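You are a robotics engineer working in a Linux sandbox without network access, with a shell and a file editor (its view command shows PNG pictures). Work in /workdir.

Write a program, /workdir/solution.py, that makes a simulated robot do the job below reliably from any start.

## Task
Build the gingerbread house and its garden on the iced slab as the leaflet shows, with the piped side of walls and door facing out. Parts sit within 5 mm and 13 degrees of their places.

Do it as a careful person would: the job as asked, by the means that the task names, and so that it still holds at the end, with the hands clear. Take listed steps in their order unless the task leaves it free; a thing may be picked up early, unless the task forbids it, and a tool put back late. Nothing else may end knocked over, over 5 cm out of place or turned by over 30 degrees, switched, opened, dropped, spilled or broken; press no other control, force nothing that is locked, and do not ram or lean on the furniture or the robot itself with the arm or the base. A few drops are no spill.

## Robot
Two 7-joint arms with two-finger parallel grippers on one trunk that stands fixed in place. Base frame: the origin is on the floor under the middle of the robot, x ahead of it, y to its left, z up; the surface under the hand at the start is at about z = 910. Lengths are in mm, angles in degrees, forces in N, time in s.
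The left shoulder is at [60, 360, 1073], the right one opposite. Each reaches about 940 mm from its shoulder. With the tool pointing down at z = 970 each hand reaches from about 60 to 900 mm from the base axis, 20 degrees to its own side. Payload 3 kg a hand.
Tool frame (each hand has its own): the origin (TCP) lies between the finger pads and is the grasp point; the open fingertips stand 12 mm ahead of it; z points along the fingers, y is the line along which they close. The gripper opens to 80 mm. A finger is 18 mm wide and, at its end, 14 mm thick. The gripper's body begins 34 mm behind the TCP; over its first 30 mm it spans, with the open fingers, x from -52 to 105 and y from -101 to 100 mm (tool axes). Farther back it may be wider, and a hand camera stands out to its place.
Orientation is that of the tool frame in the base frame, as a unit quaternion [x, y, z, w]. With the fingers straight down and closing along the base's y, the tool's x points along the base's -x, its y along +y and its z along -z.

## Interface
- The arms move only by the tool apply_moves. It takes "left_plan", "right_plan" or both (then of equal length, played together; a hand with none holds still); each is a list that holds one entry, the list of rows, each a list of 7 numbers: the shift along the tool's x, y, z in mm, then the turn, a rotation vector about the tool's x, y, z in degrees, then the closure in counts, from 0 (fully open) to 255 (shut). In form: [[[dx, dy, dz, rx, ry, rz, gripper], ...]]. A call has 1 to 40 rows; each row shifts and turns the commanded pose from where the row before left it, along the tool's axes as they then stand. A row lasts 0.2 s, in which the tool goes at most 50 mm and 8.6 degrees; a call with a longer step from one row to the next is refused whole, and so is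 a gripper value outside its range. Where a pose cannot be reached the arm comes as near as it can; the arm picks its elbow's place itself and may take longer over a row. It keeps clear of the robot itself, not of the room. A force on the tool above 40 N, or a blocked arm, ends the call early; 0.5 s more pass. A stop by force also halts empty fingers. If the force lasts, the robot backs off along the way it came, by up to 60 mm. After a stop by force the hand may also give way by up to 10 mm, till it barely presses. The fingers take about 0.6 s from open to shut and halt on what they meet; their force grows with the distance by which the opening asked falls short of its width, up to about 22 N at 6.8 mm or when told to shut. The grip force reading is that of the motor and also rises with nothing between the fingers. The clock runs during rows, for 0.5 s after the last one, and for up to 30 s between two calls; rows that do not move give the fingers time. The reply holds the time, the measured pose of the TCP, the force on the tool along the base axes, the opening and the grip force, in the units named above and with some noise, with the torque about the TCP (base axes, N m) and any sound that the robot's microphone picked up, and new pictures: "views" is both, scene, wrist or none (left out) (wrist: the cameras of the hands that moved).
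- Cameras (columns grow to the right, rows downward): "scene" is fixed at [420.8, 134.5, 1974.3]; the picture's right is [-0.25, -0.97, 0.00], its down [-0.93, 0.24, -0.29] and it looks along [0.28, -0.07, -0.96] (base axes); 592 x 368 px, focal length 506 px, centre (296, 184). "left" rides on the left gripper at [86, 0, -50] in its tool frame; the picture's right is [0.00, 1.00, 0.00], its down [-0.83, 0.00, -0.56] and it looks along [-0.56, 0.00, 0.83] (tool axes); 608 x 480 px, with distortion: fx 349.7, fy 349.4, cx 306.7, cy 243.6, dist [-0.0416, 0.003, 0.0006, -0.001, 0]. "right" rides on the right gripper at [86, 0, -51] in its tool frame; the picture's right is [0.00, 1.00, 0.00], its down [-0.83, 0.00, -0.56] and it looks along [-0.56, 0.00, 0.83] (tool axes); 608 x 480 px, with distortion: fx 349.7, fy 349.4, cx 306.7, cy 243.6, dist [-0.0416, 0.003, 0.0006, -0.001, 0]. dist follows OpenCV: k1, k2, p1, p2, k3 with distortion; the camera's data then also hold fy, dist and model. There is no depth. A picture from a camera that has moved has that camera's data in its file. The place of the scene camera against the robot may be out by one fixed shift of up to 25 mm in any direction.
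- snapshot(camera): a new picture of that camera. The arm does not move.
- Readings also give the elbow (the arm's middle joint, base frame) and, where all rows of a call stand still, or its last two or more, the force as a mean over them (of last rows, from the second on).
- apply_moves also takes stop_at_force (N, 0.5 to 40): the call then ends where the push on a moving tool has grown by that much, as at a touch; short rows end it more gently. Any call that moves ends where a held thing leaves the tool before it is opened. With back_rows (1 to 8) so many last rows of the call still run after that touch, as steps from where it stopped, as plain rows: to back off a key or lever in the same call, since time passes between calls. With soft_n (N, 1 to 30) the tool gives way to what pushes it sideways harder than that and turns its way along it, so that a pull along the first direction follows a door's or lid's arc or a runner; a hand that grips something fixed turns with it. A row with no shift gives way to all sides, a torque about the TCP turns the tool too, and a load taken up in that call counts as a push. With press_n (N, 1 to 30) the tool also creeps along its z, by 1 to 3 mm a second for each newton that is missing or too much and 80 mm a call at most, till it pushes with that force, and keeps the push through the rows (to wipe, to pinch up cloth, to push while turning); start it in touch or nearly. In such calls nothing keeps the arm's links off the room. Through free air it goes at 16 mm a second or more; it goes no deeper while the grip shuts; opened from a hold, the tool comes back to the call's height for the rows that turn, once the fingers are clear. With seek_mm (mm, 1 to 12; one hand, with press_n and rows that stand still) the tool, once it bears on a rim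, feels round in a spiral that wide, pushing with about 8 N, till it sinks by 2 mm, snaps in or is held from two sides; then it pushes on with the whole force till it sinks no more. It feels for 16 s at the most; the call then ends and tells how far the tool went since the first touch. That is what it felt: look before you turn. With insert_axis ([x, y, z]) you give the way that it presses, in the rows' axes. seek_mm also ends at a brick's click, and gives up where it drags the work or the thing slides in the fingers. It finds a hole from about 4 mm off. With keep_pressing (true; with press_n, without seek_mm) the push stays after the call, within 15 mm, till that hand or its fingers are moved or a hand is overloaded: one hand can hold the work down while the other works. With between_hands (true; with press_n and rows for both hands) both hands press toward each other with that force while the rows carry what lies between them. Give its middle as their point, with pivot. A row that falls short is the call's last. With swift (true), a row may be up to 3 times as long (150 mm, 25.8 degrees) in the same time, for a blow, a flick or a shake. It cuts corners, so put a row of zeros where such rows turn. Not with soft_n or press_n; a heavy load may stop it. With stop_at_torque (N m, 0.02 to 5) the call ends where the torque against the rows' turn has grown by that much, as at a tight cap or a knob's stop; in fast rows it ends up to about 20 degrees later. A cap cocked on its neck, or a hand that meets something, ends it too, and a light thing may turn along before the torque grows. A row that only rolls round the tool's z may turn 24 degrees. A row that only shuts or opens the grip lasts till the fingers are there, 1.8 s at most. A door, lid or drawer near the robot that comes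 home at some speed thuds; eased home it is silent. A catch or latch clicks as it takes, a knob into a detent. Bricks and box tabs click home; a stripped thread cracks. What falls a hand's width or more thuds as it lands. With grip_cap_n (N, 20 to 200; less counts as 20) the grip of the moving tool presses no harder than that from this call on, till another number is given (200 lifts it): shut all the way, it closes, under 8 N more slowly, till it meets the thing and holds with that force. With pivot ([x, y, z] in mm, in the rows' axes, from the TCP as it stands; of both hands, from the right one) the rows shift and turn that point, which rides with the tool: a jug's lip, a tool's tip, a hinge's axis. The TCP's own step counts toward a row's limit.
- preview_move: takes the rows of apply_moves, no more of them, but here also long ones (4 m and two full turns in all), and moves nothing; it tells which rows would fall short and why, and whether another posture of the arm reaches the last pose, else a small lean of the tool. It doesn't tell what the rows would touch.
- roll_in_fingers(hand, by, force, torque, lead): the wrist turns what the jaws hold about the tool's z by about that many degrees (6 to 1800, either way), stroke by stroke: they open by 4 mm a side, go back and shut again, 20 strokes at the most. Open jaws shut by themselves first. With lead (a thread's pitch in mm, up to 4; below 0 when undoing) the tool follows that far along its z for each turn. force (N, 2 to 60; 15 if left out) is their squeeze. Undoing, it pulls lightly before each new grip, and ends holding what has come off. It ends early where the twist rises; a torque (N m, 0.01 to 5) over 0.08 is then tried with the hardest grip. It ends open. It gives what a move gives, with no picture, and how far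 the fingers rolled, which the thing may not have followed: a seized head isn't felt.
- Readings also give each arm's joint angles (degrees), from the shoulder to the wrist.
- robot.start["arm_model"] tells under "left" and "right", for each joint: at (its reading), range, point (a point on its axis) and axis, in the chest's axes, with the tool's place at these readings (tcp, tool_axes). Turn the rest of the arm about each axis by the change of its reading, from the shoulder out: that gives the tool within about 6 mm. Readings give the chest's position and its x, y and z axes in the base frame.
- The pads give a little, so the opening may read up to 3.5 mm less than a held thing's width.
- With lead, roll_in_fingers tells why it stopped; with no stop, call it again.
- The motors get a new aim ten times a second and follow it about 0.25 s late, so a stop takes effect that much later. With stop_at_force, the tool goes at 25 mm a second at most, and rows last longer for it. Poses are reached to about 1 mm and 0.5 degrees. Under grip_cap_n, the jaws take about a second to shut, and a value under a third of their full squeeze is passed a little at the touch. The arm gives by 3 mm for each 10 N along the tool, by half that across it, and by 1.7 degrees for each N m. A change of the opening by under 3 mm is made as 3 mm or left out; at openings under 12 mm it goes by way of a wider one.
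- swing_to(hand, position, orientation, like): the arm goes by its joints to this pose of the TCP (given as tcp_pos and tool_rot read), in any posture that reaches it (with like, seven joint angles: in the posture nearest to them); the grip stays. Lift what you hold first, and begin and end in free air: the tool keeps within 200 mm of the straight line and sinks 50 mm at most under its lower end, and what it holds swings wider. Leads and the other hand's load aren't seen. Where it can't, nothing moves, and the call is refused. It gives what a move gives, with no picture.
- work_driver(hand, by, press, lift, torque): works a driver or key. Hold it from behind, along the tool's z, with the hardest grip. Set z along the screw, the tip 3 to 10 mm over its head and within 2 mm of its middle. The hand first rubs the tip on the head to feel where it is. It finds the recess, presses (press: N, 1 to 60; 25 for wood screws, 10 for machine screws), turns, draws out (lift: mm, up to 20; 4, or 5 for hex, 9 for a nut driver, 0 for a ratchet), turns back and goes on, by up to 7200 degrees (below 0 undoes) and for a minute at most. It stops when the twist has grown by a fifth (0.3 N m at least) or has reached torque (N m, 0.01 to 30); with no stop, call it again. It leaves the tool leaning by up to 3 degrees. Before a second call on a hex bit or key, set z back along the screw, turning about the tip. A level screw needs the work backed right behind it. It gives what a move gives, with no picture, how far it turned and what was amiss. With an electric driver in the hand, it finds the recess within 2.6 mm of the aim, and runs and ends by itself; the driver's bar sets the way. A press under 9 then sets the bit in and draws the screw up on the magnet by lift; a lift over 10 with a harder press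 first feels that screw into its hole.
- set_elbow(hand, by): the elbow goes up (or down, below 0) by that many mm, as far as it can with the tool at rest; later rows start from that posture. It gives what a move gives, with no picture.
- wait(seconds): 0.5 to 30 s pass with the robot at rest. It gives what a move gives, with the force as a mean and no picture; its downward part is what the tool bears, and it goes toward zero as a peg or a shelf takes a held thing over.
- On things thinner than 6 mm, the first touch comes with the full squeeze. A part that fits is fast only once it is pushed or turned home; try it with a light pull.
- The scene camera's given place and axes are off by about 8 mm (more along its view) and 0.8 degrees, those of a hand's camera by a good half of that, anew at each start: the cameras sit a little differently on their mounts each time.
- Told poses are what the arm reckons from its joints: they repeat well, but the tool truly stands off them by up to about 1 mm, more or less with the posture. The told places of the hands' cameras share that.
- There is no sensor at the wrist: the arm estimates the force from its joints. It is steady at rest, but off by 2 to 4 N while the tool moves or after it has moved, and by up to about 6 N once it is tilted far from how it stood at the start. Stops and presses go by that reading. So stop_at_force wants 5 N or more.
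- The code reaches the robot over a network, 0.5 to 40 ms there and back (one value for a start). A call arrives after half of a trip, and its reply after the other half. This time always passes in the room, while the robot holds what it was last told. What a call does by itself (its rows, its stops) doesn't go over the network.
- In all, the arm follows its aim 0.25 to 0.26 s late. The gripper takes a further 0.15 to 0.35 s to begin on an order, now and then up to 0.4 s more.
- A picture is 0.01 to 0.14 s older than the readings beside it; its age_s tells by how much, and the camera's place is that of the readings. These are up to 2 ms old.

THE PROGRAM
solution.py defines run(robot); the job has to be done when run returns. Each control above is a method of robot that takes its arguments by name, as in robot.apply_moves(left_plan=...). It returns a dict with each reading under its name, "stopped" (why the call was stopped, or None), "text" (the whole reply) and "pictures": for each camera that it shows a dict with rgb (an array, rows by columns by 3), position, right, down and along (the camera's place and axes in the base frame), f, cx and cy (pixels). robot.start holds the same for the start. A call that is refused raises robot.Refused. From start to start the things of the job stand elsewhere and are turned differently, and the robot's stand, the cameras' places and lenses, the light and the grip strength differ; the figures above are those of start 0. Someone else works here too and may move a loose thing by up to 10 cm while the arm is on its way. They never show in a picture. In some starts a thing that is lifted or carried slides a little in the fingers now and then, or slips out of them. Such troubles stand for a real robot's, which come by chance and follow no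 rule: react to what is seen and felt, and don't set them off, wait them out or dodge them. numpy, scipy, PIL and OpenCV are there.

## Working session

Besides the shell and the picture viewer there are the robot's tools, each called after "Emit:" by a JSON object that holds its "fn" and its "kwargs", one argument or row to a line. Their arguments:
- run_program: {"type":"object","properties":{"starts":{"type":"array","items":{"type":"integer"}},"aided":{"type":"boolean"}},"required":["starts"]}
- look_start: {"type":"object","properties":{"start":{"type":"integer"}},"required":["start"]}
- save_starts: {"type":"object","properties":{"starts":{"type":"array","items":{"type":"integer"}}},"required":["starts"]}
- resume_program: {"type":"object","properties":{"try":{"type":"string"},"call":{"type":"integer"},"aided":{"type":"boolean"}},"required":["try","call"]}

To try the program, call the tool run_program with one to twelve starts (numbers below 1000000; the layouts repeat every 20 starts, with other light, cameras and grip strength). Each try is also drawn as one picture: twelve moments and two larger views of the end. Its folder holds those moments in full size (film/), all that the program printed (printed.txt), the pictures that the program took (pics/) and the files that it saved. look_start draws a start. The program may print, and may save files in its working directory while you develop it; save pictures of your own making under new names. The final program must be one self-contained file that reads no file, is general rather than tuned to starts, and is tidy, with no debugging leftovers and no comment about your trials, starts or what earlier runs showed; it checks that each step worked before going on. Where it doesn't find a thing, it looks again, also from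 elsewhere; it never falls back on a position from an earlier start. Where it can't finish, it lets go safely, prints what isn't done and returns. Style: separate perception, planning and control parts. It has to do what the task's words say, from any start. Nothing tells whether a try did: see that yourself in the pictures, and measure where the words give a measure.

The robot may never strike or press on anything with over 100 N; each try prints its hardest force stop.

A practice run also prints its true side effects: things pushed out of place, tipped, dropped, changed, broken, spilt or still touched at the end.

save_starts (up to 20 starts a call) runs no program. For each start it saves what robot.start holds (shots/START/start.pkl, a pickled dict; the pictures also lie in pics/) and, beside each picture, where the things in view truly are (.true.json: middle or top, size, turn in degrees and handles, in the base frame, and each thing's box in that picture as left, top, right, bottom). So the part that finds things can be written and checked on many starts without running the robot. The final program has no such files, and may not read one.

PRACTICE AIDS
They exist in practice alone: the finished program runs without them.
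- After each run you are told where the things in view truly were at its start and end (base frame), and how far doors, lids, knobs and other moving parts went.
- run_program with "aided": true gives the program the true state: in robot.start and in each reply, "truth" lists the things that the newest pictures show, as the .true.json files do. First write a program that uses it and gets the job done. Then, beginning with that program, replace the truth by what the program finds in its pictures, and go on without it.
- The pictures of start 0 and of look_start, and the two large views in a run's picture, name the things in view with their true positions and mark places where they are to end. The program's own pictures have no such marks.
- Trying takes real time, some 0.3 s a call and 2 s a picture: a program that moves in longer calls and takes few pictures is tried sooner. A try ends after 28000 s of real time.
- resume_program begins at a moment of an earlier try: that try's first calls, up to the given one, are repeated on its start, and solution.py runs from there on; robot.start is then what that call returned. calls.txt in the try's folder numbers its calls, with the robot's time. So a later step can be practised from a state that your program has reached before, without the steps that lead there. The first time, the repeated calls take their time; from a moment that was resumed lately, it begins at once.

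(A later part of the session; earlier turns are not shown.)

```bash
cd /workdir; ls; ls w | head -100; wc -l src/*.py; cat w/build.sh; cat src/a_geometry.py src/b_kit.py
```

```text
log.txt
moves.txt
pics
runs
shots
solution.py
src
src_ctx11
src_ctx12
src_ctx13
src_ctx3
src_ctx4
src_ctx6
src_ctx8
start0
w
a.png
b.png
ba.py
ba19.pkl
base.py
bench.pkl
bench.py
bench0.txt
bench1.txt
build.sh
c.png
cam.py
cl.sh
col.pkl
dbg.py
door.pkl
doorcases.pkl
doorpx.pkl
drop1.py
drops
ds.py
e1.py
e10.py
e11.py
e12.py
e13.py
e14.py
e15.py
e16.py
e17.py
e18.py
e19.py
e2.py
e20.py
e21.py
e22.py
e23.py
e24.py
e25.py
e26.py
e27.py
e28.py
e29.py
e3.py
e30.py
e31.py
e32.py
e33.py
e34.py
e4.py
e5.py
e6.py
e7.py
e8.py
e9.py
f.sh
fake.py
gains.pkl
gen.txt
he19.pkl
lg.sh
lib.py
m0.txt
m1.txt
m2.txt
m3.txt
mc.py
mc0.txt
mc1.txt
o.txt
o1.txt
o2.txt
o3.txt
old
ov.py
p19.pkl
rdrop.py
recal.pkl
s0big.png
sc0.png
sc18.png
sc9.png
sheet.py
sub.py
sub.txt
sub2.txt
sum.sh
t1.py
t10.py
t11.py
t12.py
t13.py
t14.py
t15.py
t16.py
t17.py
t18.py
t19.py
t2.py
t20.py
   227 src/a_geometry.py
   289 src/b_kit.py
   350 src/c_vision.py
   562 src/d_planning.py
   279 src/e_control.py
   331 src/f_finding.py
   408 src/g_job.py
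  2446 total
#!/bin/bash
cd /workdir
cat src/[a-y]_*.py > solution.py
for x in "$@"; do cat w/$x.py >> solution.py; done
python -c "import ast;ast.parse(open('solution.py').read())" && wc -l solution.py
"""Builds the gingerbread house and its garden on the iced slab, in the leaflet's order.

Both hand cameras are first calibrated on the slab's pattern of slots. The slab is drawn within
easy reach of both arms, every part is found, carried over its place, measured there by both
cameras, set in and checked, and at the end the slab is pushed back to where it stood.

Lengths are in mm, angles in degrees, and a pose is a 4 x 4 matrix in the base frame.
"""
import contextlib
import functools
import itertools
from dataclasses import dataclass

import cv2
import numpy as np
from scipy.spatial import ConvexHull, KDTree
from scipy.spatial.transform import Rotation

# --------------------------------------------------------------------------------------------
# Geometry
# --------------------------------------------------------------------------------------------

UP = np.array([0.0, 0.0, 1.0])
inverse = np.linalg.inv


def shift(x=0.0, y=0.0, z=0.0):
    pose = np.eye(4)
    pose[:3, 3] = x, y, z
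    return pose


def twist(step):
    """The pose for a shift followed by a rotation vector, given as six numbers."""
    pose = shift(*step[:3])
    pose[:3, :3] = cv2.Rodrigues(np.radians(step[3:]))[0]
    return pose


def untwist(pose):
    return np.r_[pose[:3, 3], Rotation.from_matrix(pose[:3, :3]).as_rotvec(degrees=True)]


def turn(x=0.0, y=0.0, z=0.0):
    return twist([0.0, 0.0, 0.0, x, y, z])


def apply(pose, points):
    """Points moved by a pose, or by each pose of a stack."""
    origin = pose[:3, 3] if pose.ndim == 2 else pose[:, None, :3, 3]
    return np.asarray(points, float) @ np.swapaxes(pose[..., :3, :3], -1, -2) + origin


def placed_at(point, pose):
    """The orientation of a pose at another point."""
    moved = pose.copy()
    moved[:3, 3] = point
    return moved


def about(point, pose):
    """A turn carried out about a point."""
    return shift(*point) @ pose @ shift(*-np.asarray(point))


def dot(a, b):
    return (a * b).sum(-1, keepdims=True)


def unit(vector):
    return vector / np.maximum(np.linalg.norm(vector, axis=-1, keepdims=True), 1e-9)


def angle_between(a, b):
    return np.degrees(np.arccos(np.clip(dot(unit(a), unit(b))[..., 0], -1, 1)))


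def heading(vector):
    return np.degrees(np.arctan2(vector[1], vector[0]))


def aligning(a, b):
    """The least turn that takes the direction a to b."""
    return turn(*(unit(np.cross(a, b)) * angle_between(a, b)))


def spread_turns(count):
    """Orientations spread evenly over all that there are."""
    steps = np.arange(count) + 0.5
    radii = np.sqrt([steps / count, 1 - steps / count])
    angles = 2 * np.pi * steps / [[np.sqrt(2)], [1.533751168755]]
    poses = np.tile(np.eye(4), (count, 1, 1))
    poses[:, :3, :3] = Rotation.from_quat(np.c_[(radii * np.sin(angles)).T, (radii * np.cos(angles)).T]).as_matrix()
    return poses


ANY_TURNS = spread_turns(1500)


def box(x, y, z):
    return np.array(list(itertools.product(x, y, z)), float)


def plate(outline, thickness=7.0):
    """A convex outline in (y, z), thickened along x."""
    return np.array([(x, y, z) for x in (-thickness / 2, thickness / 2) for y, z in outline], float)


def lathe(profile, sides=16):
    """A convex profile in (radius, z), turned about z."""
    angles = np.arange(sides) * 2 * np.pi / sides
    return np.array([(r * np.cos(a), r * np.sin(a), z) for r, z in profile for a in angles])


def mirrored(pieces):
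    """Coloured pieces together with their mirror images in y."""
    return pieces + [(colour, corners * [1, -1, 1]) for colour, corners in pieces]


class Shape:
    """A rigid shape made of convex pieces, each given as (colour, corner points).

    Its edges may be rounded by a bevel. Piping and stripes only count for its looks.
    """

    def __init__(self, pieces, bevel=0.0):
        self.pieces, self.bevel = pieces, bevel
        self.colours = np.array([colour for colour, _ in pieces])
        self.hulls = [ConvexHull(corners) for _, corners in pieces]
        planes = [np.unique(hull.equations.round(5), axis=0) for hull in self.hulls]
        self.planes = np.array([np.resize(p, (max(map(len, planes)), 4)) for p in planes])
        self.solid = ~np.isin(self.colours, ("piping", "stripe"))
        self.piece_middles = np.array([corners.mean(0) for _, corners in pieces])
        self.piece_radii = np.array([np.linalg.norm(c - c.mean(0), axis=1).max() for _, c in pieces])
        self.corners = np.vstack([corners for _, corners in itertools.compress(pieces, self.solid)])
        self.middle = (self.corners.min(0) + self.corners.max(0)) / 2
        self.radius = np.linalg.norm(self.corners - self.middle, axis=1).max()

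    def distance(self, points):
        """A lower bound of each point's distance from the shape, negative inside it."""
        planes = self.planes[self.solid]
        heights = points @ planes[..., :3].reshape(-1, 3).T + planes[..., 3].ravel()
        return heights.reshape(len(points), *planes.shape[:2]).max(2).min(1)

    def edges(self):
        """Points along the exposed edges, their directions, both faces' normals and their colours."""
        rows = []
        for colour, hull in zip(self.colours, self.hulls):
            for face, others in enumerate(hull.neighbors):
                for corner, other in enumerate(others):
                    normals = hull.equations[[face, other], :3]
                    if other < face or normals[0] @ normals[1] > 0.9999:
                        continue
                    a, b = hull.points[np.delete(hull.simplices[face], corner)]
                    count = round(np.linalg.norm(b - a) / 2.5)
                    rows += [(a + (b - a) * (k + 0.5) / count, unit(b - a), normals, colour) for k in range(count)]
        columns = [np.array(column) for column in zip(*rows)]
        exposed = self.distance(columns[0]) > -0.01
        return [column[exposed] for column in columns]

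    def cloud(self):
        """Points that cover the surface, for clearance checks."""
        spacing = 3.0 if self.radius < 100 else 7.0
        points = []
        for hull in itertools.compress(self.hulls, self.solid):
            for a, b, c in hull.points[hull.simplices]:
                count = int(max(np.linalg.norm([b - a, c - a, c - b], axis=1)) / spacing) + 1
                u, v = np.triu_indices(count + 1)
                points.append(a + (u[:, None] * (b - a) + (count - v)[:, None] * (c - a)) / count)
        points = np.vstack(points)
        points = points[np.unique(np.round(points / spacing), axis=0, return_index=True)[1]]
        return np.vstack([self.corners, points[self.distance(points) > -0.5]])

    def hit(self, origin, rays):
        """Where unit rays from one origin first enter the shape: distance and piece."""
        towards = self.piece_middles - origin
        along = rays @ towards.T
        ray, piece = np.nonzero((towards ** 2).sum(1) - along ** 2 < self.piece_radii ** 2)
        planes = self.planes[piece]
        slope = np.einsum("nmk,nk->nm", planes[..., :3], rays[ray]) + 1e-12
        cross = -(planes[..., :3] @ origin + planes[..., 3]) / slope
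        enter = np.where(slope < 0, cross, -np.inf).max(1)
        met = (enter > 25) & (enter < np.where(slope > 0, cross, np.inf).min(1))
        depth = np.full(along.shape, np.inf)
        depth[ray[met], piece[met]] = enter[met]
        return depth.min(1), depth.argmin(1)


def resting_height(shape, orientation):
    """How high the middle of a shape lies above the surface that it rests on."""
    return -apply(orientation, shape.corners - shape.middle)[:, 2].min()


class Thing:
    """A shape at its believed pose, known by some of its colours. It moves with its carrier."""

    def __init__(self, name, shape, colours=(), pose=None):
        self.name, self.shape, self.colours = name, shape, colours
        self.carrier, self.local = None, pose

    @property
    def pose(self):
        return self.local if self.carrier is None else self.carrier.pose @ self.local

    @pose.setter
    def pose(self, pose):
        self.local = pose if self.carrier is None else inverse(self.carrier.pose) @ pose

    @property
    def middle(self):
        return apply(self.pose, self.shape.middle)

    @property
    def known(self):
        return self.local is not None

    def put_on(self, carrier):
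        pose = self.pose
        self.carrier = carrier
        self.pose = pose

    def forget(self):
        self.carrier = self.local = None


# --------------------------------------------------------------------------------------------
# The kit. A flat part's frame lies in the middle of its foot, with the piped face towards -x.
# The slab's frame lies on the icing, in the middle of the house.
# --------------------------------------------------------------------------------------------

TABLE = 910.0
SLAB_HEIGHT = 18.0
SLOT_DEPTH = 8.0
FINGERTIP = 12.0
FACING, ACROSS, UPRIGHT = np.eye(3)


def slot(x, y, size_x, size_y):
    return "dark", box((x - size_x / 2, x + size_x / 2), (y - size_y / 2, y + size_y / 2), (-1, 0))


def spot(x, y, radius):
    return "dark", lathe([(radius, -1), (radius, 0)], 16 if radius > 8 else 12) + [x, y, 0]


def square(half_width, heights):
    return box((-half_width, half_width), (-half_width, half_width), heights)


def window(y, z):
    return "piping", box((-4.1, -3), y, z)


def bead(colour, start, end, width=2.2):
    """A line piped on the face between two points in (y, z)."""
    aside = unit(np.subtract(end, start))[::-1] * [width / 2, -width / 2]
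    return colour, plate([start - aside, start + aside, end + aside, end - aside], 1.0) - [3.6, 0, 0]


def on_both_faces(pieces):
    return pieces + [(colour, corners * [-1, 1, 1]) for colour, corners in pieces]


def arch(radius, steps):
    return [(radius * np.cos(a), 34 + radius * np.sin(a)) for a in np.linspace(0, np.pi, steps + 1)]


def tree(colour, top, joint):
    """A tree biscuit: two halves with a slit between them, joined between two heights."""
    tiers = [[(15.9, 0), (15.9, 10.8)], [(15.9, 10.8), (29.3, 12.2), (29.1, 13.7), (17.1, 34.3)],
             [(17.1, 34.3), (23.3, 35), (22.9, 36.5), (12.1, 55)], [(12.1, 55), (16.3, 55.7), (16.1, 57.2), top]]
    halves = [(colour, plate(tier + [(4.25, tier[0][1]), (4.25, tier[-1][1])])) for tier in tiers]
    dashes = [bead("stripe", *ends) for ends in (((7, 20.3), (23, 17.3)), ((7, 41.3), (18.3, 38.7)), ((6.8, 61.3), (12, 58.7)))]
    return Shape(mirrored(halves + on_both_faces(dashes)) + [(colour, box((-3.5, 3.5), (-4.3, 4.3), joint))], 0.8)


def scallops(cusps, bulge):
    """A row of piped scallops along the top of a roof panel."""
    line = [(cusps + rise, x + along) for x in range(-52, 52, 13) for along, rise in ((0, 0), (4.2, bulge), (8.8, bulge))]
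    beads = [bead("piping", *ends, 1.8) for ends in itertools.pairwise([*line, (cusps, 52)])]
    return [(colour, apply(shift(z=2.7) @ turn(y=90), corners)) for colour, corners in beads]


def banded(colour, radius, length, band_colour, bands, width):
    """A rod along z with coloured bands round it."""
    rings = [(band_colour, lathe([(radius + 0.1, z - width / 2), (radius + 0.1, z + width / 2)], 12)) for z in bands]
    return Shape([(colour, lathe([(radius, 0), (radius, length)], 12))] + rings)


SLAB = Shape(
    [("white", box((-164.5, 79.5), (-130, 130), (-SLAB_HEIGHT, -0.02))),
     *[("black", box(x, y, (-SLAB_HEIGHT, -2))) for x, y in (
         ((-166.5, -164), (-132, 132)), ((79, 81.5), (-132, 132)), ((-164, 79), (-132, -129)), ((-164, 79), (129, 132)))],
     slot(42, 0, 8.5, 105.5), slot(-42, 0, 8.5, 105.5), slot(-53.5, 0, 8.5, 33.5), slot(10, -86, 23.5, 23.5),
     slot(-80, 94, 8.5, 33.5), slot(-80, 94, 33.5, 8.5)]
    + mirrored([slot(0, 46, 84, 8.5), slot(-149, 74, 8.5, 61.5), spot(-149, 26, 5.75)])
    + [spot(-97, y, 11.9) for y in (-40, -75, -110)]
    + [spot(-67 - 15 * k, 4 if k % 2 else -4, 5.95) for k in range(7)])
GABLE = Shape(mirrored([
    ("brown", plate([(0, 0), (52, 0), (52, 58.3), (7.2, 93), (0, 85.6)])),
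    ("brown", plate([(52, 46.3), (63, 56.7), (59, 65.4), (57.6, 65.7), (52, 58.3)])),
    window((25.4, 43), (23.4, 45))]), 0.9)
STAR = box((-4,), range(-6, 7, 2), range(60, 73, 2))
SIDE_WALL = Shape([("brown", box((-3.5, 3.5), (-37.3, 37.3), (0, 56)))]
                  + mirrored([window((7.3, 27), (21.3, 43))]), 0.9)
DOOR = Shape([("cocoa", plate([(16, 0), (-16, 0)] + arch(16, 8)))]
             + [bead("piping", *ends) for ends in itertools.pairwise([(12.2, 9), *arch(12.2, 6), (-12.2, 9)])], 0.9)
FENCE = Shape([("brown", box((-3.5, 3.5), (-30, 30), (0, 30)))]
              + [("brown", plate([(y - 6, 30), (y + 6, 30), (y, 38)])) for y in range(-24, 25, 12)]
              + on_both_faces([bead("piping", (y, 10.5), (y, 32)) for y in range(-24, 25, 12)]
                              + [bead("piping", (-27, 20), (27, 20))]), 0.5)
GREEN_TREE = tree("green", (8.3, 69), (0, 36.5))
WHITE_TREE = tree("white", (4.3, 78), (37.5, 78))
CHIMNEY = Shape([("brown", square(11, (0, 102))), ("white", square(11.2, (102, 111)))]
                + [("piping", square(11.5, (z - 0.6, z + 0.6))) for z in range(20, 93, 12)], 1.2)
ROOF = Shape([("brown", box((-55, 55), (-25, 25), (0, 6))), ("pink", lathe([(9, 5), (9, 22), (7, 24)]))]
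             + mirrored(scallops(5.2, 3.8) + scallops(17.2, 3.8)), 0.8)
STICK = banded("white", 5, 62, "stripe", np.arange(6) * 10 + 6, 5)
WAFER = banded("wood", 6.5, 112, "chocolate", np.arange(9) * 12 + 8, 3.6)
GUMDROPS = {colour: Shape([(colour, lathe([(10, 0), (11, 1), (10.4, 15), (7.2, 22)]))])
            for colour in ("red", "green", "yellow")}

RACK = Shape([("wood", box((-256, 30), (-192, 73), (-12, 0))), ("wood", box((-252, 26), (-188, 69), (0, 8)))])
BOARD = Shape([("wood", box((-113, 177), (-44, 225), (-12, 0))), ("wood", box((-15, 15), (110, 203), (0, 14))),
               ("wood", box((48, 168), (-7, 7), (0, 4.5)))]
              + mirrored([("wood", box((x - 4, x + 4), (7, 12.5), (0, 14))) for x in (72, 144)]))
BACKDROP = Shape([("white", np.vstack([box((110, 500), (-290, 290), (-SLAB_HEIGHT,)),
                                       box((270, 500), (-290, 290), (230,))]))])


@functools.lru_cache(maxsize=None)
def hand_shape(gap):
    """The gripper, its camera and the wrist in the tool frame, at a given opening."""
    y = gap / 2
    fingers = mirrored([
        ("hand", box((-9, 9), (y, y + 14), (-6, 12))),
        ("hand", np.vstack([box((-9, 9), (y, y + 14), (-6,)), box((-10.5, 10.5), (y + 8, y + 26), (-24, -36))]))])
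    camera = [(x, y, z) for x, z in ((70, -70), (82, -87), (107, -70), (95, -52)) for y in (-19, 19)]
    return Shape(fingers + [("hand", corners) for corners in (
        np.vstack([box((-18, 18), (-98, 98), (-34,)), box((-23, 23), (-102, 102), (-45, -110))]),
        box((-52, -20), (-19, 19), (-46, -88)),
        np.array(camera, float),
        np.vstack([box((20,), (-7, 7), (-92, -104)), box((80,), (-7, 7), (-70, -82))]),
        lathe([(48, -100), (48, -260)], 8))])


@dataclass(frozen=True, eq=False)
class Grip:
    """A way to hold a part: the tool's pose in the part's frame."""
    pose: np.ndarray
    width: float
    cost: float


@dataclass(frozen=True, eq=False)
class Span:
    """A place where a part can be pinched at all, and by how much the fingers may tilt there."""
    closing: np.ndarray
    width: float
    middle: tuple
    tilt: int = 45


@dataclass(frozen=True, eq=False)
class Kind:
    """What is known of a sort of part: its looks, its symmetries, how it is held and how it may lie.

    Its grips are made for setting it in; its spans serve once it has fallen. The fingers shut on
    most parts with a capped force, but squeeze what even that would crush only by so many
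    millimetres. A brittle part does not bear the grip of both hands at once.
    """
    shape: Shape
    colours: tuple
    symmetries: np.ndarray
    grips: list
    spans: list
    rests: list
    squeeze: float = 0.0
    brittle: bool = False

    @property
    def round(self):
        return len(self.symmetries) > 12


def pinches(closing, width, points, tilts, backs=(0,), cost=0.0, towards=-UP):
    """Grips at points, coming from a direction tilted about the closing line, the TCP a little back."""
    grips = []
    for (rank, point), tilt, back, flip in itertools.product(enumerate(points), tilts, backs, (1, -1)):
        y, z = flip * np.asarray(closing, float), apply(turn(*np.multiply(closing, tilt)), towards)
        pose = shift(*(point - back * z))
        pose[:3, :3] = np.c_[np.cross(y, z), y, z]
        grips.append(Grip(pose, width, cost + 0.3 * rank + (tilt / 35) ** 2 + back / 5))
    return grips


def spins(count):
    return np.array([turn(z=360 * k / count) for k in range(count)])


def rod_symmetries(length):
    return np.concatenate([spins(24), spins(24) @ about((0, 0, length / 2), turn(y=180))])


def by_faces(points):
    return pinches(FACING, 7, points, range(-45, 46, 15))


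def by_edges(width, points):
    return pinches(ACROSS, width, points, (-15, 15, *range(-60, 61, 10)), cost=1.0)


def across(width, heights, tilt=45):
    return [Span(ACROSS, width, (0, 0, z), tilt) for z in heights]


def upright(height, places):
    return [Span(UPRIGHT, height, (0, y, height / 2)) for y in places]


def faces(places, heights):
    return [Span(FACING, 7, point) for point in box((0,), places, heights)]


FLAT_RESTS = [turn(), turn(y=90), turn(y=-90)]
TREE_SPANS = (across(58.5, [13], 15) + across(46.5, [36], 15) + across(32, [0.5, 3], 30)
              + faces((-11, 11), (10, 28, 46)) + faces([0], [62]))
GABLES = Kind(GABLE, ("brown", "piping"), spins(1), by_faces([(0, 0, 72), (0, 0, 78), (0, -20, 66), (0, 20, 66)]),
              upright(66, (-50, 50)) + faces((-42, -20, 0, 20, 42), (10, 32, 54)) + faces((-15, 15), [72]), FLAT_RESTS)
SIDE_WALLS = Kind(SIDE_WALL, ("brown", "piping"), spins(1), by_faces([(0, 0, 43), (0, 0, 48), (0, -14, 46), (0, 14, 46)]),
                  across(74.6, (10, 28, 46)) + upright(56, (-30, -15, 0, 15, 30)) + faces((-27, 0, 27), (10, 28, 46)), FLAT_RESTS)
DOORS = Kind(DOOR, ("cocoa", "piping"), spins(1), by_edges(32, [(x, 0, z) for x in (-2, -4, -6, -7.5) for z in (27, 31)]),
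             across(32, (4, 14, 24)) + upright(50, [0]) + faces((-7, 7), (8, 24, 38)), FLAT_RESTS, brittle=True)
FENCES = Kind(FENCE, ("brown", "piping"), spins(2), by_faces([(0, 0, 27)]) + by_edges(60, [(0, 0, 24), (0, 0, 28)]),
              across(60, (4, 22)) + upright(38, (-18, 6, 18)) + faces((-21, 0, 21), (9, 24)), FLAT_RESTS[:2])
GREEN_TREES = Kind(GREEN_TREE, ("green", "stripe"), spins(2), by_faces([(0, 0, 54), (0, 0, 60)]),
                   TREE_SPANS + upright(69, [0]), FLAT_RESTS[:2])
WHITE_TREES = Kind(WHITE_TREE, ("white", "stripe"), spins(2), by_faces([(0, 16, 54), (0, 16, 59), (0, 0, 68)]),
                   TREE_SPANS, FLAT_RESTS[:2])
CHIMNEYS = Kind(CHIMNEY, ("brown", "piping"), spins(4), pinches(ACROSS, 22, [(0, 0, 92), (0, 0, 100)], range(0, 61, 15)),
                across(22, (4, 15, 40, 65, 90, 106)), [turn(), turn(y=90)])
ROOFS = Kind(ROOF, ("brown", "piping", "pink"), spins(2),
             [grip for spin in spins(12)[:6] for grip in
              pinches(spin[:3, 1], 18, [(0, 0, 17)], (0, -15, 15, -28, 28, -38, 38, -48, 48), backs=(4, 7, 9.5))],
             [Span(ACROSS, 50, (x, 0, 3)) for x in (-46, -25, 25, 46)]
             + [Span(UPRIGHT, 6, point) for point in box((-45, -25, 25, 45), (-14, 14), [3])], [turn(), turn(y=180)])
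STICKS = Kind(STICK, ("stripe",), rod_symmetries(62), pinches(ACROSS, 10, [(0, 0, 49), (0, 0, 55)], range(0, 61, 15)),
              across(10, (3, 12, 31, 50, 59)), [turn(), turn(y=90)], 1.8)
WAFERS = Kind(WAFER, ("chocolate", "wood"), rod_symmetries(112),
              pinches(ACROSS, 13, [(0, 0, z) for z in (56, 44, 68, 32, 80)], range(0, 46, 15), backs=(7.5, 9), towards=FACING),
              across(13, (32, 44, 56, 68, 80)), [turn(y=90)], 0.7)
GUMDROP_KINDS = {colour: Kind(shape, (colour,), spins(24),
                              pinches(ACROSS, 21, [(0, 0, 10), (0, 0, 13)], range(0, 81, 10), backs=(7, 9))
                              + pinches(ACROSS, 21, [(0, 0, 10)], (0, 20, 40, 60), (7, 9), towards=UP),
                              across(21, [11]) + upright(22, [0]), [turn(), turn(y=90), turn(y=180)])
                 for colour, shape in GUMDROPS.items()}


class Part(Thing):
    """A part of the kit: where the kit holds it, where it belongs on the slab and how it gets there.

    On its way in it is lined up at each of the stages, given as offsets from its seat.
    """

    def __init__(self, name, kind, tray, home, seat, stages=((0, 0, SLOT_DEPTH + 3),)):
        super().__init__(name, kind.shape, kind.colours)
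        self.kind, self.tray, self.home = kind, tray, home
        self.seat, self.stages = shift(z=-SLOT_DEPTH) @ seat, np.array(stages, float)
        self.failed_widths = []


class World:
    """Everything on the table, with the parts in the order of the leaflet's steps."""

    def __init__(self):
        self.slab = Thing("slab", SLAB, ("dark",))
        self.backdrop = Thing("leaflet", BACKDROP)
        self.rack = rack = Thing("rack", RACK, ("wood",))
        self.board = board = Thing("board", BOARD, ("wood",))
        self.trays = [self.slab, rack, board]
        between_gables, over_tree = ((0, 0, 70), (0, 0, 11)), ((0, 0, 73), (0, 0, 11))
        self.parts = [
            Part("plain gable", GABLES, rack, shift(), shift(42) @ turn(z=180)),
            Part("star gable", GABLES, rack, shift(-45), shift(-42)),
            Part("left side wall", SIDE_WALLS, rack, shift(-90), shift(0, 46) @ turn(z=-90), between_gables),
            Part("right side wall", SIDE_WALLS, rack, shift(-135), shift(0, -46) @ turn(z=90), between_gables),
            Part("chimney", CHIMNEYS, board, shift(), shift(10, -86)),
            Part("door", DOORS, rack, shift(-150, -135), shift(-53.5), ((-45, 0, 25), (0, 0, 11))),
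            Part("right roof panel", ROOFS, board, shift(108, 90, 10), shift(0, -32.2, 73.6) @ turn(x=37.6), ((0, 0, 14),)),
            Part("left roof panel", ROOFS, board, shift(108, 175, 10), shift(0, 32.2, 73.6) @ turn(x=-37.6), ((0, 0, 14),)),
            Part("wafer roll", WAFERS, board, None, shift(-56, 0, 94.8) @ turn(y=90), ((0, 0, 14),)),
            Part("green tree", GREEN_TREES, rack, shift(0, -135), shift(-80, 94)),
            Part("white tree", WHITE_TREES, rack, shift(-75, -135), shift(-80, 94) @ turn(z=90), over_tree),
            *[Part(f"{colour} gumdrop", GUMDROP_KINDS[colour], board, None, shift(-97, y))
              for colour, y in (("red", -40), ("green", -75), ("yellow", -110))],
            Part("right fence", FENCES, rack, shift(-225), shift(-149, -74)),
            Part("left fence", FENCES, rack, shift(-180), shift(-149, 74)),
            Part("left stick", STICKS, board, shift(0, 180), shift(-149, 26)),
            Part("right stick", STICKS, board, shift(0, 130), shift(-149, -26))]

    def scene(self, *left_out):
        return [thing for thing in self.trays + self.parts if thing.known and thing not in left_out]

    def load(self, carrier):
        return [part for part in self.parts if part.carrier is carrier]

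    def slots(self, tray):
        """The shapes and places of the parts for which a tray has slots."""
        if tray is self.slab:
            return [(part.shape, part.seat) for part in self.parts]
        return [(part.shape, part.home) for part in self.parts if part.tray is tray and part.home is not None]
```

```bash
cd /workdir; cat src/c_vision.py
```

```text
# --------------------------------------------------------------------------------------------
# Perception: pictures, colours, coarse search and edge fitting
# --------------------------------------------------------------------------------------------

CAMERA_IN_TOOL = shift(86.05, 0, -51) @ turn(z=90) @ turn(x=-34.23)
LOOKALIKES = {
    "dark": ("black", "brown", "chocolate", "cocoa", "green", "hand", "red", "stripe"),
    "chocolate": ("black", "brown", "cocoa", "dark", "hand"),
    "brown": ("black", "chocolate", "cocoa", "dark", "piping", "red", "stripe"),
    "cocoa": ("black", "brown", "chocolate", "dark", "hand", "piping", "red", "stripe"),
    "piping": ("", "black", "dark", "green", "hand", "pink", "white", "wood", "yellow"),
    "white": ("", "hand", "pink", "piping"),
    "wood": ("brown", "chocolate", "cocoa", "green", "yellow"),
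    "pink": ("", "red", "white"),
    "stripe": ("brown", "chocolate", "cocoa", "dark", "hand", "red"),
    "red": ("dark", "hand", "stripe"), "green": ("hand", "stripe"), "yellow": ("hand", "piping")}
CLOSE_UP = 170.0


def ramp(values, zero_at, one_at):
    return np.clip((values - zero_at) / (one_at - zero_at), 0, 1)


class Offset:
    """An unknown small correction of a pose, with its expected spread in mm and degrees."""

    def __init__(self, spread):
        self.spread = np.maximum(spread, 1e-4)
        self.value = np.zeros(6)


class Camera:
    """What is learnt about a hand camera: how it sits on its mount, and how it shows white."""

    def __init__(self):
        self.mount = Offset([4, 4, 8, 0.5, 0.5, 0.5])
        self.gains = np.ones(3, np.float32)


class Shot:
    """One picture, together with the hands as they stood when it was taken."""

    def __init__(self, picture, camera, hands=()):
        self.rgb, self.camera, self.hands = np.asarray(picture["rgb"], np.float32), camera, list(hands)
        left, _, right = np.linalg.svd(np.array([picture["right"], picture["down"], picture["along"]], float).T)
        self.told = shift(*picture["position"])
        self.told[:3, :3] = left @ right
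        self.focal = np.array([picture["f"], picture.get("fy", picture["f"])])
        self.centre = np.array([picture["cx"], picture["cy"]])
        self.distortion = np.asarray(picture.get("dist", np.zeros(5)), float)
        self.error = Offset([0.35, 0.35, 0.35, 0.03, 0.03, 0.03])
        self.cues = {}

    @property
    def pose(self):
        return self.told @ twist(self.camera.mount.value) @ twist(self.error.value)

    def project(self, points):
        local = apply(inverse(self.pose), points)
        x, y = np.moveaxis(np.clip(local[..., :2] / np.maximum(local[..., 2:], 1), -2, 2), -1, 0)
        k1, k2, p1, p2, k3 = self.distortion
        r2 = x * x + y * y
        gain = 1 + r2 * (k1 + r2 * (k2 + r2 * k3))
        flat = np.stack([x * gain + 2 * p1 * x * y + p2 * (r2 + 2 * x * x),
                         y * gain + p1 * (r2 + 2 * y * y) + 2 * p2 * x * y], -1)
        return flat * self.focal + self.centre

    def shows(self, pixels, border=4):
        return ((pixels > border) & (pixels < np.array(self.rgb.shape[1::-1]) - 1 - border)).all(-1)

    def cue(self, colour):
        """For each pixel, from 0 to 1, how much it looks like the given colour of the kit."""
        if colour not in self.cues:
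            self.cues[colour] = colour_cue(cv2.GaussianBlur(self.rgb, (0, 0), 0.6) * self.camera.gains, colour)
        return self.cues[colour]


def colour_cue(rgb, colour):
    red, green, blue = np.moveaxis(np.log(rgb + 12), -1, 0)
    warmth, yellowness = red - green, green - blue
    grey = rgb.mean(2)
    if colour in ("dark", "chocolate"):
        surround = cv2.morphologyEx(grey, cv2.MORPH_CLOSE, np.ones((61, 61) if colour == "dark" else (15, 15), np.uint8))
        return ramp(grey / (surround + 1), 0.65, 0.35) if colour == "dark" else ramp(grey / (surround + 1), 0.8, 0.5)
    if colour in ("brown", "cocoa", "piping"):
        not_red = ramp(warmth - yellowness, 1.0, 0.6)
        brown = ramp(warmth - 0.4 * yellowness, 0.18, 0.38) * not_red
        cocoa = ramp(warmth - 0.5 * yellowness + 0.6 * ramp(grey, 130, 0), 0.32, 0.52) * not_red
        return {"brown": brown, "cocoa": cocoa, "piping": 1 - np.max([brown, cocoa, ramp(grey, 55, 30)], 0)}[colour]
    if colour == "red":
        return ramp(warmth - yellowness, 0.25, 0.65)
    if colour == "stripe":
        return ramp(cv2.morphologyEx(warmth - 0.8 * np.maximum(yellowness, 0), cv2.MORPH_TOPHAT, np.ones((31, 31), np.uint8)), 0.1, 0.4)
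    if colour == "green":
        return ramp(-warmth, 0.15, 0.45)
    if colour == "yellow":
        return ramp(yellowness - 1.3 * warmth, 0.45, 0.75) * ramp(-warmth, 0.4, 0.2)
    if colour == "wood":
        return ramp(yellowness - 0.3 * warmth, 0.14, 0.28)
    if colour == "pink":
        return ramp(warmth - yellowness, 0.12, 0.25) * ramp(yellowness, 0.15, 0.0)
    return ramp(np.abs(warmth) + np.abs(yellowness), 0.36, 0.16) * ramp(grey, 50, 90)


def sample(image, pixels):
    pixels = pixels.astype(np.float32)
    return cv2.remap(image, pixels[..., 0], pixels[..., 1], cv2.INTER_LINEAR)


def cast(things, origin, points):
    """What the lines of sight through points meet first: its distance, its index and its colour."""
    rays = unit(points - origin)
    depth, owner, colour = np.full(len(rays), np.inf), np.full(len(rays), -1), np.full(len(rays), "", "U12")
    for index, thing in enumerate(things):
        pose = thing.pose
        distance, piece = thing.shape.hit(apply(inverse(pose), origin), rays @ pose[:3, :3])
        nearer = distance < depth
        depth[nearer], owner[nearer], colour[nearer] = distance[nearer], index, thing.shape.colours[piece[nearer]]
    return depth, owner, colour


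def outline(thing, colour, others, eye, focal=350.0):
    """The points of a thing's edges that part one of its colours from other colours, seen from eye.

    Returns the points in the thing's frame, and for each a step out of the colour: one pixel,
    or in a close-up about half a millimetre.
    """
    local, directions, normals, colours = thing.shape.edges
    local_eye = apply(inverse(thing.pose), eye)
    keep = (np.einsum("nfk,nk->nf", normals, local_eye - local).max(1) > 0) & (colours == colour)
    local, normals, sight = local[keep], normals[keep], local[keep] - local_eye
    distance = np.linalg.norm(sight, axis=1)
    across = unit(np.cross(sight, directions[keep])) * np.maximum(distance, CLOSE_UP)[:, None] / focal
    probes = apply(thing.pose, local + np.array([-1.2, -0.1, 0.1, 2.5, -2.5, 1.2])[:, None, None] * across)
    depth, owner, met = (a.reshape(6, -1) for a in cast([thing, *others], eye, probes.reshape(-1, 3)))
    inside = (owner == 0) & (met == colour)
    outside = ~np.isin(met, (colour, *LOOKALIKES[colour])) & ((owner == 0) | (depth > distance - 4))
    outshone = (met == "piping") & (colour == "cocoa")
    forwards = inside[0] & inside[1] & outside[2] & outside[3] & ~outshone[4]
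    backwards = inside[5] & inside[2] & outside[1] & outside[4] & ~outshone[3]
    across = across * np.where(forwards, 1, -1)[:, None]
    rounding = unit(across) - normals.sum(1) / (1 + dot(normals[:, 0], normals[:, 1]))
    on_silhouette = np.where(forwards, owner[2], owner[1]) != 0
    local = local + thing.shape.bevel * on_silhouette[:, None] * dot(rounding, unit(across)) * unit(across)
    return local[forwards | backwards], across[forwards | backwards]


def edge_slopes(points, normals, camera, focal, frame):
    """How far edge points move in a picture as they shift along and turn about a frame's axes."""
    seen = apply(inverse(camera), points)
    pull = normals * focal / seen[:, 2:]
    pull = np.c_[pull, -(pull * seen[:, :2]).sum(1) / seen[:, 2]] @ camera[:3, :3].T @ frame[:3, :3]
    return np.c_[pull, np.radians(np.cross(apply(inverse(frame), points), pull))]


class EdgeMatch:
    """The outline of one of a thing's colours, paired with the edges that a picture shows near it."""

    def __init__(self, thing, colour, others, shot, reach):
        self.thing, self.colour, self.shot = thing, colour, shot
        local, across = outline(thing, colour, [*others, *shot.hands], shot.pose[:3, 3], shot.focal[0])
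        pixels = shot.project(apply(thing.pose, local))
        seen = shot.shows(pixels)
        self.expected = int(seen.sum())
        self.local, self.normals, self.targets = np.zeros((0, 3)), np.zeros((0, 2)), np.zeros((0, 2))
        if self.expected:
            local, pixels = local[seen], pixels[seen]
            normals = self.image_normals(local, across[seen], pixels)
            offsets, found = self.find_edges(pixels, normals, reach)
            self.local, self.normals = local[found], (normals / dot(normals, normals))[found]
            self.targets = (pixels + normals * offsets[:, None])[found]

    def image_normals(self, local, across, pixels):
        sight = local - apply(inverse(self.thing.pose), self.shot.pose[:3, 3])
        along = self.shot.project(apply(self.thing.pose, local + np.cross(unit(sight), across))) - pixels
        outwards = self.shot.project(apply(self.thing.pose, local + across)) - pixels
        normals = unit(along[:, ::-1] * [1, -1])
        return normals * np.sign(dot(normals, outwards)) * np.maximum(CLOSE_UP / np.sqrt(dot(sight, sight)), 1)

    def find_edges(self, pixels, normals, reach):
        """Along each normal: where the colour ends, first by its cue and then by the light's mix."""
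        steps = np.arange(-reach - 2, reach + 2.01, 0.5)
        cue = sample(self.shot.cue(self.colour), pixels[:, None] + steps[:, None] * normals[:, None])
        kernel = np.array([[1, 1, 1, 1, 0, -1, -1, -1, -1]], np.float32) / 4
        drop, steps = cv2.filter2D(cue, -1, kernel)[:, 4:-4], steps[4:-4]
        best = (drop * np.exp(-0.4 * (steps / reach) ** 2)).argmax(1)
        rows = np.arange(len(best))
        fine = steps[best][:, None] + np.arange(-3, 3.01, 0.25)
        light = (sample(self.shot.rgb, pixels[:, None] + fine[..., None] * normals[:, None]) / 255) ** 2
        contrast = unit(light[:, -8:].mean(1) - light[:, :8].mean(1))
        profile = np.einsum("nsk,nk->ns", light, contrast)
        slope = cv2.GaussianBlur(profile[:, 4:] - profile[:, :-4], (7, 1), 1.5)
        peak = slope[:, 2:-2].argmax(1) + 2
        before, top, after = (slope[rows, peak + k] for k in (-1, 0, 1))
        between = np.clip(0.5 * (before - after) / np.minimum(before - 2 * top + after, -1e-6), -1, 1)
        return fine[rows, peak + 2] + 0.25 * between, drop[rows, best] > 0.35

    def residuals(self):
        return ((self.shot.project(apply(self.thing.pose, self.local)) - self.targets) * self.normals).sum(1)

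    @property
    def matched(self):
        return int((np.abs(self.residuals()) < 1.2).sum())

    def slopes(self, frame):
        return edge_slopes(apply(self.thing.pose, self.local), self.normals, self.shot.pose, self.shot.focal, frame)


class Unknown:
    """A thing whose pose is to be fitted, and how it may move along and about a frame's axes."""

    def __init__(self, thing, spread, frame=None):
        self.thing, self.offset = thing, Offset(spread)
        self.frame = shift(*thing.middle) if frame is None else frame
        self.local = inverse(self.frame) @ thing.pose
        self.expected = self.matched = 0

    @property
    def support(self):
        """The share of the expected outline that the pictures bear out."""
        return self.matched / max(self.expected, 12)

    @property
    def refuted(self):
        """Whether enough of the outline should be in view to tell that the thing is not there."""
        return self.matched < 0.5 * self.expected - 4

    @property
    def merit(self):
        return 2 * self.matched - self.expected

    @property
    def pose(self):
        return self.frame @ twist(self.offset.value) @ self.local


def fit(unknowns, shots, scene, reaches=(6, 4, 2.5, 2), calibrate=False):
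    """Moves things, and within their own accuracy the cameras, till outlines and pictures agree."""
    offsets = [unknown.offset for unknown in unknowns] + [shot.error for shot in shots]
    offsets += list({shot.camera.mount for shot in shots}) if calibrate else []
    column = {offset: slice(6 * k, 6 * k + 6) for k, offset in enumerate(offsets)}
    stiffness = np.concatenate([offset.spread for offset in offsets]) ** -2.0
    for reach in reaches:
        matches = [(unknown, EdgeMatch(unknown.thing, colour, [t for t in scene if t is not unknown.thing], shot, reach))
                   for unknown in unknowns for colour in unknown.thing.colours for shot in shots]
        for tolerance in (reach / 2, reach / 3, reach / 4, reach / 4):
            normal = np.diag(stiffness)
            gradient = stiffness * np.concatenate([offset.value for offset in offsets])
            for unknown, match in matches:
                residuals = match.residuals()
                slopes = np.zeros((len(residuals), len(stiffness)))
                slopes[:, column[unknown.offset]] = match.slopes(unknown.frame @ shift(*unknown.offset.value[:3]))
                for offset in (match.shot.error, match.shot.camera.mount):
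                    if offset in column:
                        slopes[:, column[offset]] = -match.slopes(match.shot.pose)
                weights = 1 / (tolerance ** 2 + residuals ** 2) / (1 + (residuals / (3 * tolerance)) ** 2)
                normal += slopes.T @ (slopes * weights[:, None])
                gradient += slopes.T @ (residuals * weights)
            step = np.linalg.solve(normal, -gradient)
            for offset in offsets:
                offset.value = offset.value + step[column[offset]]
            for unknown in unknowns:
                unknown.thing.pose = unknown.pose
    for unknown in unknowns:
        unknown.matches = [match for owner, match in matches if owner is unknown]
        unknown.expected = sum(match.expected for match in unknown.matches)
        unknown.matched = sum(match.matched for match in unknown.matches)
    return unknowns[0].support


def fill(canvas, pixels, value):
    cv2.fillConvexPoly(canvas, cv2.convexHull(np.int32(np.round(pixels * 8))), value, shift=3)


class Clues:
    """Where pictures show each colour, apart from the things that are known."""

    def __init__(self, shots, scene):
        self.shots, self.scene, self.maps = shots, scene, {}

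    def evidence(self, shot, colour):
        """From 0 to 1; zero where a hand is in the way or a known thing explains the colour."""
        if (shot, colour) not in self.maps:
            silent, back = np.zeros(shot.rgb.shape[:2], np.uint8), inverse(shot.pose)
            for thing in [*self.scene, *shot.hands]:
                for piece_colour, corners in thing.shape.pieces:
                    if piece_colour in (colour, "hand", *LOOKALIKES[colour]):
                        points = apply(thing.pose, corners)
                        if apply(back, points)[:, 2].min() > 15:
                            fill(silent, shot.project(points), 1)
            self.maps[shot, colour] = shot.cue(colour) * (cv2.dilate(silent, np.ones((7, 7), np.uint8)) == 0)
        return self.maps[shot, colour]


class Floor:
    """A picture's evidence for a colour, laid out on a level plane round a centre."""

    def __init__(self, clues, shot, colour, centre, half_size, cell):
        self.colour, self.centre, self.cell, self.eye = colour, centre, cell, shot.pose[:3, 3]
        self.half = int(half_size / cell)
        steps = np.arange(-self.half, self.half + 1) * cell
        self.evidence = sample(clues.evidence(shot, colour), shot.project(centre + np.dstack(np.meshgrid(steps, steps, [0]))))

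    def cells(self, points):
        """Where points fall on the plane as the camera sees them, in cells from its centre."""
        sight = points - self.eye
        on_plane = self.eye + sight * (self.centre[2] - self.eye[2]) / np.minimum(sight[..., 2:], -1)
        return (on_plane - self.centre)[..., :2] / self.cell

    def agreement(self, shape, pose, rim):
        """How well the patches that a shape shows of this colour fit, for each cell of its middle."""
        middle = self.cells(apply(pose, shape.middle))
        cells, grow = self.cells(apply(pose, shape.corners)) - middle, max(1, round(rim / self.cell))
        half = min(int(np.abs(cells).max()) + grow + 1, self.half)
        inside, whole = np.zeros((2, 2 * half + 1, 2 * half + 1), np.uint8)
        fill(whole, cells + half, 1)
        rows, columns = np.nonzero(whole)
        ground = self.centre + np.c_[columns - half + middle[0], rows - half + middle[1], 0 * rows] * self.cell
        depth, _, colours = cast([Thing("trial", shape, pose=pose)], self.eye, ground)
        inside[rows, columns], whole[rows, columns] = colours == self.colour, np.isfinite(depth)
        around = cv2.dilate(inside, np.ones((2 * grow + 1,) * 2, np.uint8)) - inside
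        if inside.sum() < 0.65 * whole.sum():
            around *= whole
        template = np.float32(inside / max(inside.sum(), 1) - around / max(around.sum(), 1))
        return cv2.filter2D(self.evidence, -1, template, borderType=cv2.BORDER_CONSTANT)


def sweep(shape, colour, clues, centre, turns, radius, lifts=(0,), cell=1.5, rim=4):
    """Tries a shape at each given orientation, with its middle anywhere near centre.

    Returns (score, pose) for the best place at each orientation, best first. Each picture
    adds up to 1 to the score.
    """
    half_size = radius + 1.5 * shape.radius + 2 * max(np.abs(lifts))
    floors = [Floor(clues, shot, colour, centre, half_size, cell) for shot in clues.shots
              if shot.shows(shot.project(centre), -350 * radius / np.linalg.norm(shot.pose[:3, 3] - centre))]
    steps = np.arange(-radius, radius + cell / 2, cell)
    middles = centre + np.stack(np.meshgrid(steps, steps, lifts), -1).reshape(len(steps), -1, 3)
    lookups = [floor.cells(middles) + floor.half for floor in floors]
    results = []
    for orientation in turns:
        pose = placed_at(centre, orientation) @ shift(*-shape.middle)
        scores = np.zeros(middles.shape[:2])
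        for floor, lookup in zip(floors, lookups):
            scores += sample(floor.agreement(shape, pose, rim), lookup)
        best = np.unravel_index(scores.argmax(), scores.shape)
        results.append((float(scores[best]), shift(*middles[best] - centre) @ pose))
    return sorted(results, key=lambda result: -result[0])
```

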